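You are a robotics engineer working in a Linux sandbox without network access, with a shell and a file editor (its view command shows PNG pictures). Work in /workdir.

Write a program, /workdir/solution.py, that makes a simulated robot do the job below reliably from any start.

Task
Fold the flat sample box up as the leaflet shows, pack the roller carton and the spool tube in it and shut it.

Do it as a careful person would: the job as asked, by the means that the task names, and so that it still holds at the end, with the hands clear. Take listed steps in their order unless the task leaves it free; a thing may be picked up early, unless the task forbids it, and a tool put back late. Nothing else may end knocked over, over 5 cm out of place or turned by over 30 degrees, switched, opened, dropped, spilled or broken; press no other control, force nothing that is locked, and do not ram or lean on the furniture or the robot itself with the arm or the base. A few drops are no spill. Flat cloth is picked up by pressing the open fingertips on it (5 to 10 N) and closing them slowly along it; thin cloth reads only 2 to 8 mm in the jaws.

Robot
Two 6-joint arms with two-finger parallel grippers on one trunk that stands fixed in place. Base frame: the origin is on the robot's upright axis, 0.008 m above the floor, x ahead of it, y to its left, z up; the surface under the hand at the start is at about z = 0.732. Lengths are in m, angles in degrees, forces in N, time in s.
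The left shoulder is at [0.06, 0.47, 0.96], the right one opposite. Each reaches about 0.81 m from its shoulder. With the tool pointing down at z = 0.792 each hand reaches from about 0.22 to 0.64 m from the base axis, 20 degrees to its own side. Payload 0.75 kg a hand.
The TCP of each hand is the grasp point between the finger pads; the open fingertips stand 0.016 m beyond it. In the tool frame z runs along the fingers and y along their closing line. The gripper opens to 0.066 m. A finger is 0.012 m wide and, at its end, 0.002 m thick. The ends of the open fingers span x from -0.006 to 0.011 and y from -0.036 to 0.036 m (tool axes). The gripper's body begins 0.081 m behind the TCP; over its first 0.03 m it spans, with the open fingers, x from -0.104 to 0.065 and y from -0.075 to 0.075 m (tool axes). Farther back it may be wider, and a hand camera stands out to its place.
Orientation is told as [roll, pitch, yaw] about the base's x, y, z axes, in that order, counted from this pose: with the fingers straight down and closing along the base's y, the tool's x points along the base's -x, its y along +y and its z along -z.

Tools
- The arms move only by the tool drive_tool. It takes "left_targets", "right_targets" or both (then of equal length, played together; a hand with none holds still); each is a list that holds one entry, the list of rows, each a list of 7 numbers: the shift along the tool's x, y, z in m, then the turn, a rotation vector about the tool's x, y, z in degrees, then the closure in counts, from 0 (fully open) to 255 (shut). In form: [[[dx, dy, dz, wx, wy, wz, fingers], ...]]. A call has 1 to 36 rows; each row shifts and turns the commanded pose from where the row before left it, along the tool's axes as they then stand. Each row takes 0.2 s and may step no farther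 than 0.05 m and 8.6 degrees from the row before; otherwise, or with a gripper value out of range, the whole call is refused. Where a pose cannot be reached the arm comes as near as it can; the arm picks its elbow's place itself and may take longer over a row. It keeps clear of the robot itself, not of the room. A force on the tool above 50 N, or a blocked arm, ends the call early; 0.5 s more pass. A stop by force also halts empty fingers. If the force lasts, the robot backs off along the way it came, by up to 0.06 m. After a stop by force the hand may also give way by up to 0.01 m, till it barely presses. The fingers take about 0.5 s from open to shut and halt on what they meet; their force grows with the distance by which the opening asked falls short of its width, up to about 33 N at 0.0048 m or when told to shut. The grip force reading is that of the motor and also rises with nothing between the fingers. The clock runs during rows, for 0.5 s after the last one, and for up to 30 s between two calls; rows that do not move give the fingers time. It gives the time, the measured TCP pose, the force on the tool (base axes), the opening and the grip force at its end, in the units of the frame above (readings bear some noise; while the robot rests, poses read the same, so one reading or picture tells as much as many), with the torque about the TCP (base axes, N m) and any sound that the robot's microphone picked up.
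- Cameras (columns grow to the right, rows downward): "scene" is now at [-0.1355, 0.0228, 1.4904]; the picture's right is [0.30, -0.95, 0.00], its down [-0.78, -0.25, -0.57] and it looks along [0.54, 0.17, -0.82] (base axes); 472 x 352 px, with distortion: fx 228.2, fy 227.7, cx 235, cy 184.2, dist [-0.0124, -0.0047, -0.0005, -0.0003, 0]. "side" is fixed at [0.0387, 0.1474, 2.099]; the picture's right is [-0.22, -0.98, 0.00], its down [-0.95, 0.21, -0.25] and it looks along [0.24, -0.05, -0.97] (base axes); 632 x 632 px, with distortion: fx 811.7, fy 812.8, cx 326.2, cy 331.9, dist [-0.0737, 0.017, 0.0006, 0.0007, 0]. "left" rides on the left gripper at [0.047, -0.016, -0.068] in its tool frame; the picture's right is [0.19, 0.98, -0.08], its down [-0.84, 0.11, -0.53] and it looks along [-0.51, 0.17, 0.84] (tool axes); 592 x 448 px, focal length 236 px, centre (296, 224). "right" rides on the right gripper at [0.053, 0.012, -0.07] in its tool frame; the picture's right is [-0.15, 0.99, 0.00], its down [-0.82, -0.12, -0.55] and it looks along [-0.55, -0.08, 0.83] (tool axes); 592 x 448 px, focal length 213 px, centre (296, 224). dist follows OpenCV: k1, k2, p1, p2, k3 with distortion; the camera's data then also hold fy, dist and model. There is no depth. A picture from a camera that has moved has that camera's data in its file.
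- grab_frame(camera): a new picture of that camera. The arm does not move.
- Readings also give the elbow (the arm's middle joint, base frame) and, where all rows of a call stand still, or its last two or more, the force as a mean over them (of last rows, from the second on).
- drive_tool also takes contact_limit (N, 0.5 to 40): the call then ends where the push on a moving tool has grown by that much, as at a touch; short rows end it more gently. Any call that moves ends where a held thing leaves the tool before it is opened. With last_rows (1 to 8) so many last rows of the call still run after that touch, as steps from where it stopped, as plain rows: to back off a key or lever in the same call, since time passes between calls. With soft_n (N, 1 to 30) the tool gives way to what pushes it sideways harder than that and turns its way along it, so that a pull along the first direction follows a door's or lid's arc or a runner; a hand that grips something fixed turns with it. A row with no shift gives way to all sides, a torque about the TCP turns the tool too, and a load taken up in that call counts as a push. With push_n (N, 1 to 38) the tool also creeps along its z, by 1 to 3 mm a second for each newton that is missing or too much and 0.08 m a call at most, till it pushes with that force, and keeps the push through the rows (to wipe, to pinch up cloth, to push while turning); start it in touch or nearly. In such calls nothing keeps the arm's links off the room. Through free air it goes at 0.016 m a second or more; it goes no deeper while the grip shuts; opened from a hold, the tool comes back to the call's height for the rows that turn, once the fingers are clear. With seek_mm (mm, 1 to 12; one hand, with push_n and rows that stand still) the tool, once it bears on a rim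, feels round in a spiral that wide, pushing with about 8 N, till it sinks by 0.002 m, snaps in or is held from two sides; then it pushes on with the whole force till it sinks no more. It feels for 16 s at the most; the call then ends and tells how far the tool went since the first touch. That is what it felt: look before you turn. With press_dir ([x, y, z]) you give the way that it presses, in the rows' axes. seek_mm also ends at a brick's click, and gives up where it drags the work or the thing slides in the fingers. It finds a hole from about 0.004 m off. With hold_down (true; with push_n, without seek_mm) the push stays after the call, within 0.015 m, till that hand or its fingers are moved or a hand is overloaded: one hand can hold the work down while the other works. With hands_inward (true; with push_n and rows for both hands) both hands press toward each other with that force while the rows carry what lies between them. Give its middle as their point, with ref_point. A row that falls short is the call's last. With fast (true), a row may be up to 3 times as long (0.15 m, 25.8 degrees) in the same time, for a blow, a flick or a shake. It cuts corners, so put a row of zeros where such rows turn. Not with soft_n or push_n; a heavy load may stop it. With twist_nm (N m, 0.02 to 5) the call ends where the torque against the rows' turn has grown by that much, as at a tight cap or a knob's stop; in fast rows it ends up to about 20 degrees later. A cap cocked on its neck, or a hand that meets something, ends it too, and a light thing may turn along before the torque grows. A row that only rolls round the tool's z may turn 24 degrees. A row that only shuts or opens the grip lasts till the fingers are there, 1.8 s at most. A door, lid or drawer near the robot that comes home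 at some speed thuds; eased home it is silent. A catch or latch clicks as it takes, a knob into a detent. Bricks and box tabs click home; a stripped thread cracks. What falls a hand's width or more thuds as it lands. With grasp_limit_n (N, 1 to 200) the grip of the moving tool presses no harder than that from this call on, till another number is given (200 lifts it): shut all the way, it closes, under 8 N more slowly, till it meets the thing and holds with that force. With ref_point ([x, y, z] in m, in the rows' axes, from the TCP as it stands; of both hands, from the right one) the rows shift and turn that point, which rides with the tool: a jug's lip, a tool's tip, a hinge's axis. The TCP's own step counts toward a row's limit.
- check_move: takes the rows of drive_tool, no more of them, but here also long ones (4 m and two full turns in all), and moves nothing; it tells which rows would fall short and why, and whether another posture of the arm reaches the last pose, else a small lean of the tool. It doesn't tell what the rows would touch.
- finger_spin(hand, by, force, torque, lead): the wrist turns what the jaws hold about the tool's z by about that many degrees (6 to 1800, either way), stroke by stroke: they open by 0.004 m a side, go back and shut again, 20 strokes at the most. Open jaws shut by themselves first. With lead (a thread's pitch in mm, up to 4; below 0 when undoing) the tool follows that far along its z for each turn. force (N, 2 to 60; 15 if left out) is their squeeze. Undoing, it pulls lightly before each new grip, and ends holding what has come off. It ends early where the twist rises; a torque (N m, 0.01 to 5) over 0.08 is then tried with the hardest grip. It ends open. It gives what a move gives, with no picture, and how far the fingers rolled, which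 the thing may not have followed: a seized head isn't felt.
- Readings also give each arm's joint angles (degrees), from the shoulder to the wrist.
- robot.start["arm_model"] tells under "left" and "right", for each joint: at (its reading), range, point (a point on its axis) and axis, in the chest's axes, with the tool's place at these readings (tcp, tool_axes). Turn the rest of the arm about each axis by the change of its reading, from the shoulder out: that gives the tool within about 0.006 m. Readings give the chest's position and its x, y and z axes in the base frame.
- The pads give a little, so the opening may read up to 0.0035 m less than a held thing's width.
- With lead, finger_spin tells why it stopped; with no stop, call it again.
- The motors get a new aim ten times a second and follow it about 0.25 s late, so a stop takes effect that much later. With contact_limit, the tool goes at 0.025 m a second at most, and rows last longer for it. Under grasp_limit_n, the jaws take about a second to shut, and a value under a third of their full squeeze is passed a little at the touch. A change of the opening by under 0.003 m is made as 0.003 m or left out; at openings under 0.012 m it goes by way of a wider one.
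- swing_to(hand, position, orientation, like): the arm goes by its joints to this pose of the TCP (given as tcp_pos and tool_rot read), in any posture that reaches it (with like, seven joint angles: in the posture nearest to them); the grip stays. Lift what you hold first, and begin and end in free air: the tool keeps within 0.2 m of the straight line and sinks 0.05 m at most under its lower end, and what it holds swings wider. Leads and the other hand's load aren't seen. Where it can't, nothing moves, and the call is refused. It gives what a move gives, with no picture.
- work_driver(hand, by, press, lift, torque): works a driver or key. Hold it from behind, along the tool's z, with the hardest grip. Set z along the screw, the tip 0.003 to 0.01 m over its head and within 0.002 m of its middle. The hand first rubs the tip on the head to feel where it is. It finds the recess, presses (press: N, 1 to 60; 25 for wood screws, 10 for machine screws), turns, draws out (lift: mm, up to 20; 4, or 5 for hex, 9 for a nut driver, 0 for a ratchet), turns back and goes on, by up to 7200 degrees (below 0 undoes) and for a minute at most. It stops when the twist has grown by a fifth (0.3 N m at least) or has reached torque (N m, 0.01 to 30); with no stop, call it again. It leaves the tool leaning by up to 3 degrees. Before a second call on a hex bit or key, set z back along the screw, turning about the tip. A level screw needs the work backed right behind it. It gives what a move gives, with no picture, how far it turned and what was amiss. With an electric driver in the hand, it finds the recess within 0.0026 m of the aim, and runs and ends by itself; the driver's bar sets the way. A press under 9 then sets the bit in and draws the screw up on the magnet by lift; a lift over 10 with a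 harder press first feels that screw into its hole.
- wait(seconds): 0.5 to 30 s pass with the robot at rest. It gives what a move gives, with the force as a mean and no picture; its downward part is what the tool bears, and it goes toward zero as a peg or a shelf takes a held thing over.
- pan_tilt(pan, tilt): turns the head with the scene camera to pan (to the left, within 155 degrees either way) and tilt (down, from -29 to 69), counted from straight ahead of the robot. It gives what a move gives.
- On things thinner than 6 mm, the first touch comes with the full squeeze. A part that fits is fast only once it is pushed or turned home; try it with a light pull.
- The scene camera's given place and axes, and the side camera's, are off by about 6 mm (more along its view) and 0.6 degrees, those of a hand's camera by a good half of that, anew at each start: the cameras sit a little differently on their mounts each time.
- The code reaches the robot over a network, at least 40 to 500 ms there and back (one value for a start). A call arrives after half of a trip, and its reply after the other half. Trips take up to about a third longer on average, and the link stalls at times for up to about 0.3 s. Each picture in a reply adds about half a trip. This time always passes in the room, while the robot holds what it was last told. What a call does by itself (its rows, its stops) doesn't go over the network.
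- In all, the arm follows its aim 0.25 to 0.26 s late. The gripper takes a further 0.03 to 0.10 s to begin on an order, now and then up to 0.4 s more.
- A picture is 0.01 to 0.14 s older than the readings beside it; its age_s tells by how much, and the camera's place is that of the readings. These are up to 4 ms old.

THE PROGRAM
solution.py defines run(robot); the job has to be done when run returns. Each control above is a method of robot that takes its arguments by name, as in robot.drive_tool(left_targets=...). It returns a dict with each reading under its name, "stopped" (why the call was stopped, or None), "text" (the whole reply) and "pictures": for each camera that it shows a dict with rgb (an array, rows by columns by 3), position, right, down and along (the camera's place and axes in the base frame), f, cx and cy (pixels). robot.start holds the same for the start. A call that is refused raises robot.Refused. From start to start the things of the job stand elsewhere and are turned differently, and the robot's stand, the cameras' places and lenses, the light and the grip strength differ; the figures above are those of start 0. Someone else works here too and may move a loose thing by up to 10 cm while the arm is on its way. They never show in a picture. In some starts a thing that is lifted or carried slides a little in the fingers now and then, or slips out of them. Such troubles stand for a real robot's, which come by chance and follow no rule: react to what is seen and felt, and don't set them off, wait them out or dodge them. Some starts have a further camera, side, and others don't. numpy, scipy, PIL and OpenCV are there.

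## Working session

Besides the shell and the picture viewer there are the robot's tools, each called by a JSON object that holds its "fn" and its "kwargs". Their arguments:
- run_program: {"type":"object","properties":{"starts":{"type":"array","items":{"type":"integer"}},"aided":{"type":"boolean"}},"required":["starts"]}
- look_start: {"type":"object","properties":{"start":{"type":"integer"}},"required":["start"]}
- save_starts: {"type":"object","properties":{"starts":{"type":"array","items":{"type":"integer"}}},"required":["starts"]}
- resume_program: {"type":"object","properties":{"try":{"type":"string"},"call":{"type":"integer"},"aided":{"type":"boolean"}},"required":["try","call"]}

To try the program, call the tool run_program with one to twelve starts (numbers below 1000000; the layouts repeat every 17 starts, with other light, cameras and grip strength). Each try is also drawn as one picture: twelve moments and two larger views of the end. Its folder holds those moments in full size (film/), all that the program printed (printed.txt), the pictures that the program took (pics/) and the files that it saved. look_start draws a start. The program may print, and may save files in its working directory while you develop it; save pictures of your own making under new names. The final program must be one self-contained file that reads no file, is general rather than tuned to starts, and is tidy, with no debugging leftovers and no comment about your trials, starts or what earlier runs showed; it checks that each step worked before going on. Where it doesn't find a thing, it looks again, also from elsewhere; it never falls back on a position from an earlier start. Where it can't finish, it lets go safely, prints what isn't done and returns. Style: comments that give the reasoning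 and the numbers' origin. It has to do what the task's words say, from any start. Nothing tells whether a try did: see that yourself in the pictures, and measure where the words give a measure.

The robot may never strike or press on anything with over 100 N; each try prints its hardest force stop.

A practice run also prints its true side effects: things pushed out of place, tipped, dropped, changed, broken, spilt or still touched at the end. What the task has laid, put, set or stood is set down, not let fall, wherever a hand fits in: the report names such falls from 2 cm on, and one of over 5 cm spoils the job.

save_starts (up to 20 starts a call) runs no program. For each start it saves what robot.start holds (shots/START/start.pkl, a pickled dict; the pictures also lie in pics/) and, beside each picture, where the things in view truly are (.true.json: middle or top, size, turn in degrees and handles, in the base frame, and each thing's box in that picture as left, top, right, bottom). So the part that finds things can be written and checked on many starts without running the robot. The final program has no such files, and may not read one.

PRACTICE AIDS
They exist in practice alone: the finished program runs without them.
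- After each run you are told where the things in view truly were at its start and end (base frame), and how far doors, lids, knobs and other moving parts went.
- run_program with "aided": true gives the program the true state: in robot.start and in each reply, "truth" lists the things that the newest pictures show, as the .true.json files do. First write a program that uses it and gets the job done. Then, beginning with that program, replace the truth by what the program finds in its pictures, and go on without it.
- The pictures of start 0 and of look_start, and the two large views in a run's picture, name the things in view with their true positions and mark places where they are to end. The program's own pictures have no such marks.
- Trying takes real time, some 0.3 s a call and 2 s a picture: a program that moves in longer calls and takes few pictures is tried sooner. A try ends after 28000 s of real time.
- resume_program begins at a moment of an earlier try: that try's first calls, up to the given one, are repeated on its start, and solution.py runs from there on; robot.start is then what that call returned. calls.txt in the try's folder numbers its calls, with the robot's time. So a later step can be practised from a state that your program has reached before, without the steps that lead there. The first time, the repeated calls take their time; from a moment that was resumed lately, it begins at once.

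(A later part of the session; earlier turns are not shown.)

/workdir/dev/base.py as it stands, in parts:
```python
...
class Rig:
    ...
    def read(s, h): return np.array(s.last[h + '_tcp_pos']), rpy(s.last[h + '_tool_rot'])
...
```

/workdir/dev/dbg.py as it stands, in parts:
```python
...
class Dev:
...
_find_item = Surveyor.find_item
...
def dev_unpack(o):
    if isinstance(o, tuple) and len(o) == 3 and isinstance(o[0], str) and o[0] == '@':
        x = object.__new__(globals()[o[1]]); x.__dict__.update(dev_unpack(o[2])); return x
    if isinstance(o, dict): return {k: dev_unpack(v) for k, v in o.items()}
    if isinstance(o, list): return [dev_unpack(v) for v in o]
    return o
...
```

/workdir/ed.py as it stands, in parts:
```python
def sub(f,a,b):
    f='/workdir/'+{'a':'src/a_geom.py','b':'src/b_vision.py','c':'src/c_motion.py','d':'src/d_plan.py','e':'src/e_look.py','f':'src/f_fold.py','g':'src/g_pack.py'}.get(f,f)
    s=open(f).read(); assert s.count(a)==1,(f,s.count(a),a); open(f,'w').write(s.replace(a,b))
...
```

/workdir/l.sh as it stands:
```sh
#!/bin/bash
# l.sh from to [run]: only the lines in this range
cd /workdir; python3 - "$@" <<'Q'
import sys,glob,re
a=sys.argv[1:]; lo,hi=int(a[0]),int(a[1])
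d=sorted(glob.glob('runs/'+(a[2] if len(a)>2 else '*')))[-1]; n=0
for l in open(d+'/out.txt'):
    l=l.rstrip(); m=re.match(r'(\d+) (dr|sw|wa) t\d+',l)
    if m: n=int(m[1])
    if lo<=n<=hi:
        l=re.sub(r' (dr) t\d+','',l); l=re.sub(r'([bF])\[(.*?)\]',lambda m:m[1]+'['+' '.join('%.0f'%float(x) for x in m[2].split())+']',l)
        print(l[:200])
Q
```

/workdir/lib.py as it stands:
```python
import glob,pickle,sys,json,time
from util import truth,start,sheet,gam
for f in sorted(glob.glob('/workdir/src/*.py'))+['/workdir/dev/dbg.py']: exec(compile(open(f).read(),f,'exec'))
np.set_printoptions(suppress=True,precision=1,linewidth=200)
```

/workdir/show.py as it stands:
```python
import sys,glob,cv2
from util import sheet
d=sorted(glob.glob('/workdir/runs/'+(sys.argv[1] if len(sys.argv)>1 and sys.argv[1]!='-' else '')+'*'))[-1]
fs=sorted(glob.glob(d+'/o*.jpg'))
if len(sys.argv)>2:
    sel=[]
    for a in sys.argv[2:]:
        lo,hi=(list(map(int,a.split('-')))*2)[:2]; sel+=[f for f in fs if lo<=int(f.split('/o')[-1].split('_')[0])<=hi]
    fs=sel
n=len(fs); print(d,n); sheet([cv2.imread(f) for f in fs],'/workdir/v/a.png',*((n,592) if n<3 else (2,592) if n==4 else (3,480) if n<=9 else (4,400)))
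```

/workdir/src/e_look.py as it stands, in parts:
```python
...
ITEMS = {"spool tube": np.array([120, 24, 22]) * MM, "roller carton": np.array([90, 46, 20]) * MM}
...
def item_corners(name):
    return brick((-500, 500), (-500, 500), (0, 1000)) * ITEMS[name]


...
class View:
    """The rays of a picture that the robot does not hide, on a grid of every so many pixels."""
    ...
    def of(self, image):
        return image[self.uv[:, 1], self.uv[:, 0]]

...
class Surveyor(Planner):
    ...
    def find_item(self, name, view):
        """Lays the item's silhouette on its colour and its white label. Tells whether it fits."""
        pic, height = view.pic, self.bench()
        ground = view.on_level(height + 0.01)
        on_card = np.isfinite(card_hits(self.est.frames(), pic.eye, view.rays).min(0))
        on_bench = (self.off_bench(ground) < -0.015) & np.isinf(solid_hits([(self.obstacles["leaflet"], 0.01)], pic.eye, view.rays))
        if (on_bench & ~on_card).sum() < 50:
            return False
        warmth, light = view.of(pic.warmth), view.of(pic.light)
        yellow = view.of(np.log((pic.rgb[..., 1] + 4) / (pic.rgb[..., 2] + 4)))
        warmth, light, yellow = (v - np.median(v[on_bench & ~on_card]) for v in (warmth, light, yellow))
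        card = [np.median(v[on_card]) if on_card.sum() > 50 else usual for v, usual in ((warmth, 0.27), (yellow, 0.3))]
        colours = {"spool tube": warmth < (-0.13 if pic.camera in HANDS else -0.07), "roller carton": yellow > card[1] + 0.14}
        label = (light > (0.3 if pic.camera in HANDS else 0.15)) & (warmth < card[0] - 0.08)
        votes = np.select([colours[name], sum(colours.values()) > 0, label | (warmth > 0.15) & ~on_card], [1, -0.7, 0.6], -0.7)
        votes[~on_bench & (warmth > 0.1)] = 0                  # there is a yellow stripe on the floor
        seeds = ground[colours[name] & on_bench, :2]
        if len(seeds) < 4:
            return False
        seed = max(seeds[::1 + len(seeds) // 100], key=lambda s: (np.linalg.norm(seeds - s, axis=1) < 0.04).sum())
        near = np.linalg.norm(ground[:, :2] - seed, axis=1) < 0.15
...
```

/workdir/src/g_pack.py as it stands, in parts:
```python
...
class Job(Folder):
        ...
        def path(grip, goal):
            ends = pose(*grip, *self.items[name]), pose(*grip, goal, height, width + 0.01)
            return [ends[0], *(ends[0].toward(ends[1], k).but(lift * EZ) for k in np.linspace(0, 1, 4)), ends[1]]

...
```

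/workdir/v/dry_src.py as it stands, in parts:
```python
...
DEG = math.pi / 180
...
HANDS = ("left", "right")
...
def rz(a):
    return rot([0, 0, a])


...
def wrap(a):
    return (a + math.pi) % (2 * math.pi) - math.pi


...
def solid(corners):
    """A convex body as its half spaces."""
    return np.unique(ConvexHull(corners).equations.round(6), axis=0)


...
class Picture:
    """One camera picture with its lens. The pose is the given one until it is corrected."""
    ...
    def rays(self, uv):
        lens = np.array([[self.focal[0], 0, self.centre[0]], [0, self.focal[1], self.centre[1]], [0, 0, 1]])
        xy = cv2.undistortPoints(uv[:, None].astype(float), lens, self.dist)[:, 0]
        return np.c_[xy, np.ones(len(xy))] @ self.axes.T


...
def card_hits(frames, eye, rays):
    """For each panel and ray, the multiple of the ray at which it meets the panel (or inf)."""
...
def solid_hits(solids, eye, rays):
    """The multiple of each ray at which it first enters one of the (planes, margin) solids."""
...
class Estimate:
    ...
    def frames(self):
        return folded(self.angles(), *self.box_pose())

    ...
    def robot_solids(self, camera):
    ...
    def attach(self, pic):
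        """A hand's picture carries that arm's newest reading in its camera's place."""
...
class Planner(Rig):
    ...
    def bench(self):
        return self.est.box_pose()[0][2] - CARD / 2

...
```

```bash
cd /workdir && ./l.sh 300 360 035_start7 | grep -v "fit scene" | cut -c1-150
```

```text
300 L b[-125 507 238] e[1.5 -0.6 -2.1] F[3 -0 1] w65.9
301 R b[3 -273 19] e[-0.2 -0.0 1.0] F[-2 -1 1] w65.7
   fit right 1.00 [2.9 -1.2 2.8] -0.1
303 R b[4 -274 -1] e[0.4 -0.8 -1.1] F[0 0 12] w65.7
304 R b[-5 -256 10] e[-8.7 1.7 -10.9] F[-1 -3 8] w9.0 box [391 -39 737] -1 t0 flap=27 {'stopped': 'stopped in row 24 (right hand): the held thing left
305 L b[-125 508 240] e[0.3 0.5 -0.3] F[2 -0 -0] w65.9 R b[-2 -255 12] e[-5.8 3.5 -9.0] F[1 0 -2] w0.0
306 R b[5 -260 34] e[1.5 3.0 3.4] F[3 2 -3] w65.7 box [392 -36 737] -1 t0
307 R b[4 -226 70] e[0.4 0.6 4.4] F[1 -0 -3] w65.7
308 sw t737 R b[1 -229 73] e[-2.3 -1.9 7.7] F[3 2 -2] w65.7
309 R b[-8 -174 215] e[-0.8 -0.9 -1.0] F[4 3 0] w65.7
   fit right 0.73 [1.8 -0.6 2.8] -0.6
  plan raise the back right 1 -10 |  0s
  plan hold the box down left -10 90 35 | other hand=12 0s
312 R b[-185 -270 238] e[1.1 -0.6 -1.9] F[1 2 0] w65.7
313 sw t745 L b[-130 493 253] e[-3.0 0.4 12.3] F[1 -0 -1] w65.9
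314 L b[-0 25 52] e[-0.3 -1.8 -0.0] F[-3 2 1] w41.2
   fit left 0.93 [2.9 -0.7 2.7] -0.7
316 L b[1 -6 2] e[1.1 1.0 -0.5] F[-0 -0 19] w41.2
317 R b[-15 -296 48] e[0.9 0.3 2.6] F[1 -0 1] w27.9
   fit left 0.00 [3.1 -0.5 2.7] -0.8
   fit right 0.81 [2.8 -0.7 2.7] -0.5
320 R b[-9 -274 14] e[-0.1 -3.3 -0.2] F[-2 -1 4] w27.9 box [394 -33 737] 0 t0 flap=2
321 R b[-10 -272 21] e[-1.9 -0.1 -0.3] F[1 -0 -3] w0.0  flap=15
MISHAP 321 the fingers have missed the card @ raise_back>pinch
322 L b[1 33 60] e[0.4 0.4 -0.1] F[4 -3 -3] w65.1
323 sw t765 L b[-4 37 133] e[-4.2 4.4 72.9] F[-1 -0 -2] w65.1
324 sw t768 L b[-127 493 237] e[-126.9 459.8 78.9] F[2 0 1] w65.1
325 R b[-20 -314 74] e[0.3 0.7 -0.9] F[3 1 -3] w23.9
326 sw t772 R b[-26 -315 149] e[-5.4 0.1 73.7] F[1 -1 -2] w23.9
327 sw t773 R b[-190 -271 233] e[-169.0 44.1 74.1] F[0 1 -3] w23.9
328 L b[2 34 211] e[-0.3 0.4 1.0] F[-5 6 -2] w65.1
   fit left 0.98 [1.5 -0.6 2.7] -0.7 fe+=85(90) fe-=96(90)
  plan lever up the flap right 46 ('flap',) -1 0 0 |  0s
331 L b[-126 491 239] e[-0.6 -1.0 -1.1] F[2 -0 1] w65.1
332 R b[4 -274 28] e[0.4 -0.8 0.9] F[-2 -1 1] w65.9
   fit right 0.99 [2.5 -0.9 2.8] -0.8 fe+=84(90) fe-=96(90) inner=95(90) top=84(89)
334 R b[3 -274 -0] e[-0.5 -0.7 -1.2] F[3 2 10] w65.5
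335 R b[1 -262 15] e[-2.5 -3.8 -5.6] F[-1 -4 13] w35.1 box [396 -22 737] -1 t0 flap=65
336 R b[4 -264 30] e[0.4 -0.7 -1.2] F[2 3 -3] w65.9 box [393 -15 739] 0 t1 flap=40
337 R b[3 -227 65] e[-0.4 -0.5 -1.0] F[-0 -0 -2] w65.9 box [391 -6 737] 1 t0
338 R b[-7 -175 214] e[-0.4 -0.8 -1.3] F[4 2 1] w65.9
   fit right 0.74 [3.4 -1.2 2.7] -1.0 fe+=84(90) fe-=95(90) inner=96(90) top=82(89)
  plan raise the back right 1 -20 | wrist=7 0s
  plan hold the box down left -10 90 35 |  0s
341 R b[-194 -295 239] e[1.2 -2.5 -1.0] F[2 2 0] w65.9
342 L b[-1 29 51] e[-1.2 1.7 -0.3] F[-3 2 1] w39.7
   fit left 0.95 [4.0 -1.6 2.6] -0.8 fe+=85(90) fe-=95(90) inner=97(90) top=82(89)
344 L b[1 -5 2] e[0.7 2.3 -0.7] F[-2 -1 19] w39.7
345 R b[-32 -293 48] e[2.7 0.8 1.3] F[1 0 1] w27.9
   fit left 0.00 [2.8 -0.8 2.6] -0.9 fe+=85(90) fe-=96(90) inner=97(90) top=82(89)
   fit right 0.79 [2.3 -1.3 2.6] -0.5 fe+=85(90) fe-=95(90) inner=96(90) top=82(89)
348 R b[-22 -269 17] e[-1.1 -0.2 -0.3] F[-2 -0 1] w27.9
349 R b[-22 -270 21] e[-1.1 2.5 -0.9] F[1 1 -3] w1.9  flap=47
350 R b[-22 -30 196] e[-1.7 -1.7 -2.6] F[-5 -10 -11] w1.9  back=90 be+=90 be-=90 flap=3 inner=98 lid=17 top=81
351 wa t855
352 R b[-23 -165 179] e[-2.3 1.3 -3.1] F[2 3 -2] w1.9  back=49 be+=86 be-=86 flap=10
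353 R b[-37 -180 227] e[0.5 -2.4 -1.3] F[0 -0 -2] w29.8  back=46 flap=16
354 R b[-7 -194 216] e[-0.2 0.1 0.8] F[-3 -2 -1] w65.7
   fit right 0.22 [0.4 17.0 2.6] -2.1 fe+=85(90) fe-=96(90) lid=10(18)
357 R b[30 -160 219] e[-0.9 -1.2 1.2] F[-4 -3 -1] w65.7
   fit right 0.52 [5.6 12.1 2.6] -0.6 flap=22(16) fe+=85(90) fe-=95(90) lid=13(18)
360 wa t870
CHECKPOINT 9 035_start7 360 t870
STEP 9 fold in the wings and the flap
  plan bend the wing+ right 1 (106, -228, 115) {} | card=10 0s
  plan bend the wing+ right 1 (106, -228, 115) {} | card=10 0s
```

```bash
cd /workdir && ./l.sh 76 143 035_start7 | grep -v "fit " | grep -v " sw t" | grep -E "plan|box|MISHAP|STEP" | cut -c1-150; echo; ./l.sh 406 432 035_start7 | cut -c1-150
```

```text
  plan take a side right 0.6 side- 1 -20 20 | reach=12 1s
83 R b[-85 -20 20] e[1.6 3.3 5.4] F[-2 -1 6] w3.6 box [511 -95 737] -5 t0 side-=81
84 R b[-74 -23 17] e[2.9 0.1 5.8] F[-4 -3 5] w3.2 box [507 -96 737] -5 t0 side-=123
87 R b[-195 25 21] e[6.8 1.0 6.1] F[1 -1 8] w2.5 box [400 -39 737] -2 t0
STEP 3 fold up the second side
  plan take a side left 0.3 side- 1 0 -10 |  1s
109 L b[-87 -4 16] e[-0.1 -0.5 -0.1] F[-3 5 1] w1.9 box [400 -40 740] -2 t1 side-=89
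110 L b[-111 9 13] e[0.8 2.1 -3.8] F[1 -2 1] w1.9 box [376 -25 737] -1 t0
  plan take a side left 0.3 side- 1 0 0 |  1s
118 L b[-86 -3 16] e[0.1 0.1 0.2] F[-3 5 1] w1.9 box [376 -27 740] -1 t1 side-=89
119 L b[-103 6 13] e[1.0 2.8 -2.9] F[1 -3 1] w1.9 box [359 -15 738] -1 t0
  plan take a side left 0.3 side- 1 20 -10 | deck=-4 2s
MISHAP 123 there is no room to take a side @ second_side>raise_side>lever>arrange>bring>take_side>choose
  plan lever up the side+ right 46 ('side+',) -1 50 0 | reach=12 0s

406 L b[225 261 98] e[0.0 2.3 0.4] F[-0 -0 1] w63.6
  item 407 rolle left True 0.80 1.00 [4.6 -3.0] -2
408 L b[245 245 41] e[1.1 0.9 1.6] F[-6 2 0] w63.6
  item 409 rolle left True 0.74 0.90 [4.2 -2.8] -1
410 L b[244 246 13] e[0.4 1.5 2.0] F[1 -0 1] w63.6
411 L b[243 245 11] e[-0.4 0.6 -0.4] F[-3 1 3] w47.7
412 L b[241 245 69] e[-2.5 0.9 -6.0] F[2 0 -4] w47.5
413 L b[-0 14 76] e[-3.7 0.1 -1.2] F[-4 7 -2] w47.5
414 L b[-0 14 13] e[-3.5 0.4 -0.2] F[-4 6 4] w47.5
415 L b[-16 -0 83] e[0.3 0.8 -0.6] F[1 -2 -2] w55.4
416 L b[3 53 208] e[2.1 0.5 -2.4] F[4 -5 0] w65.9
   fit left 0.92 [3.0 -0.3 2.4] -0.9 flap=45(59) fe-=96(90)
   fit scene 0.86 [2.9 -0.4 2.4] -0.8 flap=47(59) fe+=85(90) fe-=95(90) side-=84(89)
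  item 419 rolle left True 0.71 0.85 [-40.6 7.7] -25
  plan carry the roller carton right (1, -15, 0, -22) 0 0 | card=7 0s
420 L b[-106 466 239] e[-0.5 -0.3 -1.5] F[2 -0 1] w65.9
421 R b[-10 5 97] e[-2.2 -0.9 0.5] F[-4 -6 -0] w65.9
  item 422 rolle right True 0.99 0.94 [-76.3 -42.3] 86
  plan carry the roller carton right (1, 0, 0, 0) 0 3.142 | card=11 0s
423 R b[-82 -23 96] e[-1.1 -0.3 -1.0] F[3 5 -1] w65.9
  item 424 rolle right True 0.51 1.00 [-55.1 -14.5] -89
  plan carry the roller carton left (-1, 0, 0, 0) 0 0 | card=4 0s
425 R b[-190 -293 239] e[-2.0 -0.2 -2.0] F[2 2 0] w65.9
426 L b[-60 -5 98] e[-0.2 -3.7 0.9] F[-3 5 0] w65.9
  item 427 rolle left True 0.73 1.00 [-35.8 0.1] -4
  plan carry the roller carton right (-1, 0, -12, 0) 0 3.142 |  0s
428 L b[-107 466 240] e[-1.4 -1.2 -0.3] F[3 -0 1] w65.9
429 R b[-40 -2 99] e[-0.9 0.0 -1.1] F[-2 -3 0] w65.9
  item 430 rolle right True 0.68 1.00 [-57.8 -4.0] -90
MISHAP 430 the roller carton is not where it was @ pack>carry
EXC ^^^^^^^^^
SystemError: mishap
```

```bash
cd /workdir && python3 show.py 035_start7 419-430 409
```

```text
/workdir/runs/035_start7 6
```

View /workdir/v/a.png

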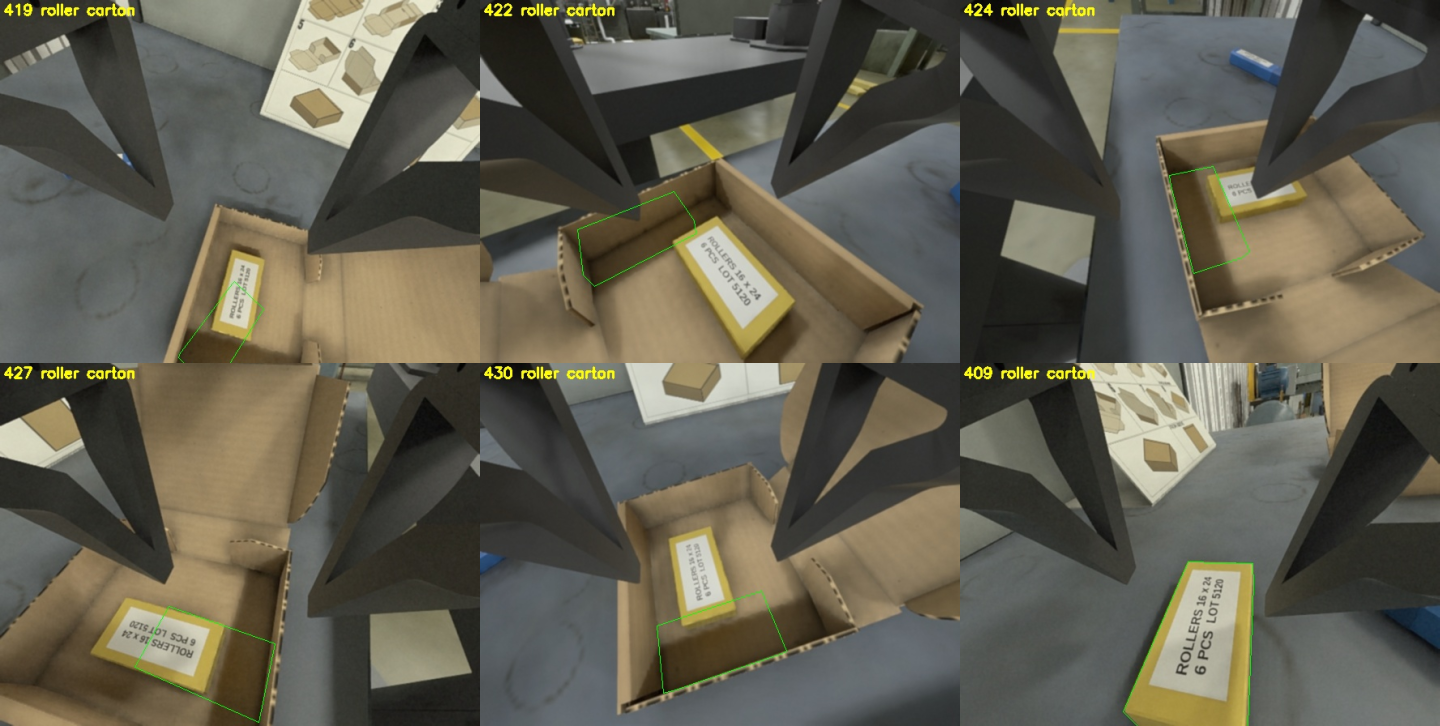

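```bash
cd /workdir && cat > items_db.py <<'P'
# collects all pictures used by find_item in aided runs -> items.pkl
import glob,re,pickle,os
db=pickle.load(open('items.pkl','rb')) if os.path.exists('items.pkl') else {}
for d in sorted(glob.glob('runs/*')):
    if not os.path.exists(d+'/log.pkl') or any(k[0]==d for k in db) or d<'runs/032': continue
    want={int(m[1]):m[2] for m in re.finditer(r'  item (\d+) (\w+)',open(d+'/out.txt').read())}
    if not want: continue
    T={}; L=pickle.load(open(d+'/log.pkl','rb'))
    for i,(c,tool,_,r,st) in enumerate(L):
        for t in r.get('truth',[]):
            if 'centre' in t: T[t['name']]=t
        if c in want and 'roller carton' in T and 'spool tube' in T: db[d,c]=(want[c],r['pictures'],st,dict(T))
pickle.dump(db,open('items.pkl','wb')); print(len(db))
P
python3 items_db.py; cat > t24.py <<'P'
from lib import *
db=pickle.load(open('items.pkl','rb'))
for (d,c),(n,pics,st,T) in db.items():
    if n!='rolle': continue
    job=dev_unpack(pickle.loads(st)); cam,=pics; pic=Picture(cam,pics[cam]); job.est.attach(pic)
    view=View(pic,job.est.robot_solids(cam),4 if cam in HANDS else 1); t=T['roller carton']; R=rz(t['yaw']*DEG)
    def cov(m): return np.isfinite(solid_hits([(solid(item_corners('roller carton')),m)],(pic.eye-[*t['centre'][:2],job.bench()])@R,view.rays@R))
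    it=cov(-0.001); card=np.isfinite(card_hits(job.est.frames(),pic.eye,view.rays).min(0))&~cov(0.008)
    if it.sum()<10 or card.sum()<100: continue
    L=np.log(view.of(pic.rgb)+4); gb=L[:,1]-L[:,2]; rg=L[:,0]-L[:,1]; li=view.of(pic.light)
    y=it&(gb>np.percentile(gb[it],65)); hi=card&(gb>np.percentile(gb[card],97))
    f=lambda m:'%.2f %.2f %.2f'%(np.median(gb[m]),np.median(rg[m]),np.median(li[m])-np.median(li[card]))
    print(d[5:],c,cam[0],'carton',f(y),'| card',f(card)[:9],'| top card',f(hi))
P
python3 t24.py | awk 'NR%2==1'
```

```text
90
032_start15 16 s carton 0.94 0.15 -0.47 | card 0.40 0.17 | top card 0.42 0.20 -0.19
033_start0 16 s carton 0.74 0.14 -0.28 | card 0.42 0.19 | top card 0.48 0.22 -0.59
033_start14 16 s carton 0.89 0.18 0.02 | card 0.37 0.24 | top card 0.43 0.28 -0.60
033_start14 388 l carton 1.48 0.23 0.43 | card 0.57 0.31 | top card 0.92 0.40 -1.05
033_start2 48 l carton 0.93 0.09 0.40 | card 0.34 0.08 | top card 0.36 0.09 -0.11
033_start2 122 l carton 0.98 0.08 0.10 | card 0.33 0.07 | top card 0.34 0.07 -0.01
033_start2 131 s carton 0.88 0.14 -0.19 | card 0.45 0.11 | top card 0.49 0.12 -0.18
033_start2 197 l carton 1.03 0.10 0.07 | card 0.32 0.07 | top card 0.33 0.07 -0.02
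033_start5 18 l carton 0.84 0.13 0.03 | card 0.33 0.23 | top card 0.36 0.24 -0.12
035_start2 17 s carton 0.67 0.11 0.05 | card 0.45 0.11 | top card 0.49 0.12 -0.15
035_start2 42 s carton 0.66 0.12 -0.02 | card 0.45 0.11 | top card 0.49 0.13 -0.17
035_start3 42 s carton 0.58 0.09 -0.05 | card 0.35 0.18 | top card 0.41 0.20 -0.59
035_start7 17 s carton 0.65 0.07 -0.22 | card 0.38 0.11 | top card 0.41 0.12 -0.11
035_start7 419 l carton 0.92 0.16 0.10 | card 0.40 0.19 | top card 0.73 0.32 -1.10
035_start7 424 r carton 1.00 0.17 0.08 | card 0.35 0.17 | top card 0.73 0.30 -0.97
035_start7 430 r carton 0.92 0.15 0.39 | card 0.36 0.18 | top card 0.74 0.31 -0.83
035_start9 32 l carton 0.69 0.22 0.19 | card 0.25 0.14 | top card 0.28 0.15 -0.14
035_start9 42 s carton 0.63 0.12 -0.04 | card 0.35 0.08 | top card 0.40 0.08 -0.15
```

```bash
cd /workdir && cat ed.py; python3 - <<'P'
from ed import *
sub('e','''        yellow = view.of(np.log((pic.rgb[..., 1] + 4) / (pic.rgb[..., 2] + 4)))
        warmth, light, yellow = (v - np.median(v[on_bench & ~on_card]) for v in (warmth, light, yellow))
        card = [np.median(v[on_card]) if on_card.sum() > 50 else usual for v, usual in ((warmth, 0.27), (yellow, 0.3))]
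''','''        red, yellow = -np.diff(np.log(view.of(pic.rgb) + 4)).T
        warmth, light, yellow, red = (v - np.median(v[on_bench & ~on_card]) for v in (warmth, light, yellow, red))
        card = [np.median(v[on_card]) if on_card.sum() > 50 else usual
                for v, usual in ((warmth, 0.27), (yellow, 0.3), (red, 0.5))]
        yellow -= 2.5 * np.maximum(red - card[2], 0)        # card in its own shade is yellower, but also redder
''')
P
cat > items_test.py <<'P'
from lib import *
import os; os.chdir('/tmp'); Dev.out=open('/dev/null','w')
db=pickle.load(open('/workdir/items.pkl','rb')); E=[]
for (d,c),(n,pics,st,T) in db.items():
    job=dev_unpack(pickle.loads(st)); cam,=pics; pic=Picture(cam,pics[cam]); job.est.attach(pic); pic.number=c
    name=[k for k in ITEMS if k.startswith(n)][0]; t=T[name]
    ok=_find_item(job,name,View(pic,job.est.robot_solids(cam),4 if cam in HANDS else 2))
    if ok:
        p=job.items[name][0]; e=(np.linalg.norm(p[:2]-t['centre'][:2])*1000,abs(wrap(2*(p[2]-t['yaw']*DEG))/2/DEG)); E.append(e)
    if not ok or e[0]>(9 if cam in HANDS else 14) or e[1]>(4 if cam in HANDS else 14): print(d,c,cam,n,ok,'%.2f %.2f'%getattr(job,'last',(0,0)),'%.0f %.0f'%e if ok else '')
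print(len(db),np.median(E,0))
P
python3 items_test.py; ./l.sh 198 212 035_start5 | cut -c1-140
```

```text
def sub(f,a,b):
    f='/workdir/'+{'a':'src/a_geom.py','b':'src/b_vision.py','c':'src/c_motion.py','d':'src/d_plan.py','e':'src/e_look.py','f':'src/f_fold.py','g':'src/g_pack.py'}.get(f,f)
    s=open(f).read(); assert s.count(a)==1,(f,s.count(a),a); open(f,'w').write(s.replace(a,b))
def between(f,a,b,new):
    p='/workdir/'+{'d':'src/d_plan.py','e':'src/e_look.py','f':'src/f_fold.py','g':'src/g_pack.py','c':'src/c_motion.py','b':'src/b_vision.py'}[f]; s=open(p).read(); assert s.count(a)==1,a; i=s.index(a); j=s.index(b,i); open(p,'w').write(s[:i]+new+s[j:])
198 R b[105 4 17] e[-2.8 0.9 -0.9] F[-2 -4 1] w65.9
   fit right 0.91 [-0.6 -1.8 -0.1] 0.4 be-=-0(5)
200 R b[106 5 -1] e[-1.3 1.3 -0.4] F[-1 1 15] w65.7
201 R b[100 -1 18] e[6.8 -4.4 -2.4] F[4 -0 17] w44.9 box [304 -69 734] -24 t0 be-=11 side+=47
202 R b[99 1 28] e[1.3 -2.5 -2.3] F[1 4 -3] w65.9 box [297 -67 736] -23 t1 be-=16 side+=21 side-=80
203 R b[61 2 64] e[-0.8 -1.4 -0.5] F[0 3 -3] w65.9 box [298 -61 734] -23 t0 be-=10 side-=83
204 R b[24 -45 208] e[-1.1 -0.4 -2.3] F[1 4 -0] w65.9
   fit right 0.82 [-0.3 -2.6 -0.1] 0.1 be-=-0(10) side-=73(83)
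   fit scene 0.90 [0.0 -2.4 -0.1] 0.2 be-=-0(10) side-=75(83)
  plan lever up the side+ right 46 ('side+',) -1 0 0 |  0s
207 R b[106 4 34] e[-1.9 0.9 -0.4] F[-2 -4 1] w65.9
   fit right 0.94 [-0.7 -2.3 -0.1] 0.2 be-=-0(11) side-=75(81)
209 R b[107 6 -0] e[-0.5 2.2 -0.1] F[-2 -2 15] w65.7  side-=80
210 R b[98 -1 16] e[5.6 -4.8 -3.3] F[3 -2 18] w39.3 box [294 -63 734] -24 t0 be-=18 side+=71
211 R b[101 0 28] e[3.1 -2.9 -2.6] F[0 5 -4] w65.9 box [290 -62 736] -22 t1 side+=36 side-=83
212 R b[61 1 63] e[-1.1 -2.4 -1.6] F[-0 2 -2] w65.9 box [296 -60 734] -21 t0 be-=11 side-=80Traceback (most recent call last):
  File "/workdir/items_test.py", line 7, in <module>
    ok=_find_item(job,name,View(pic,job.est.robot_solids(cam),4 if cam in HANDS else 2))
       ^^^^^^^^^^
NameError: name '_find_item' is not defined. Did you mean: 'dev_find_item'?
```

```bash
cd /workdir && wc -l src/*.py dev/*.py
```

```text
   249 src/a_geom.py
   362 src/b_vision.py
   161 src/c_motion.py
   169 src/d_plan.py
   310 src/e_look.py
   478 src/f_fold.py
   299 src/g_pack.py
    52 dev/base.py
   153 dev/dbg.py
   146 dev/dbg_old.py
    19 dev/e1.py
    33 dev/e10.py
    31 dev/e11.py
    12 dev/e12.py
    28 dev/e13.py
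    30 dev/e2.py
    33 dev/e3.py
    36 dev/e4.py
    28 dev/e5.py
    16 dev/e6.py
    12 dev/e7.py
     6 dev/e8.py
    13 dev/e9.py
     1 dev/full.py
  2677 total
```

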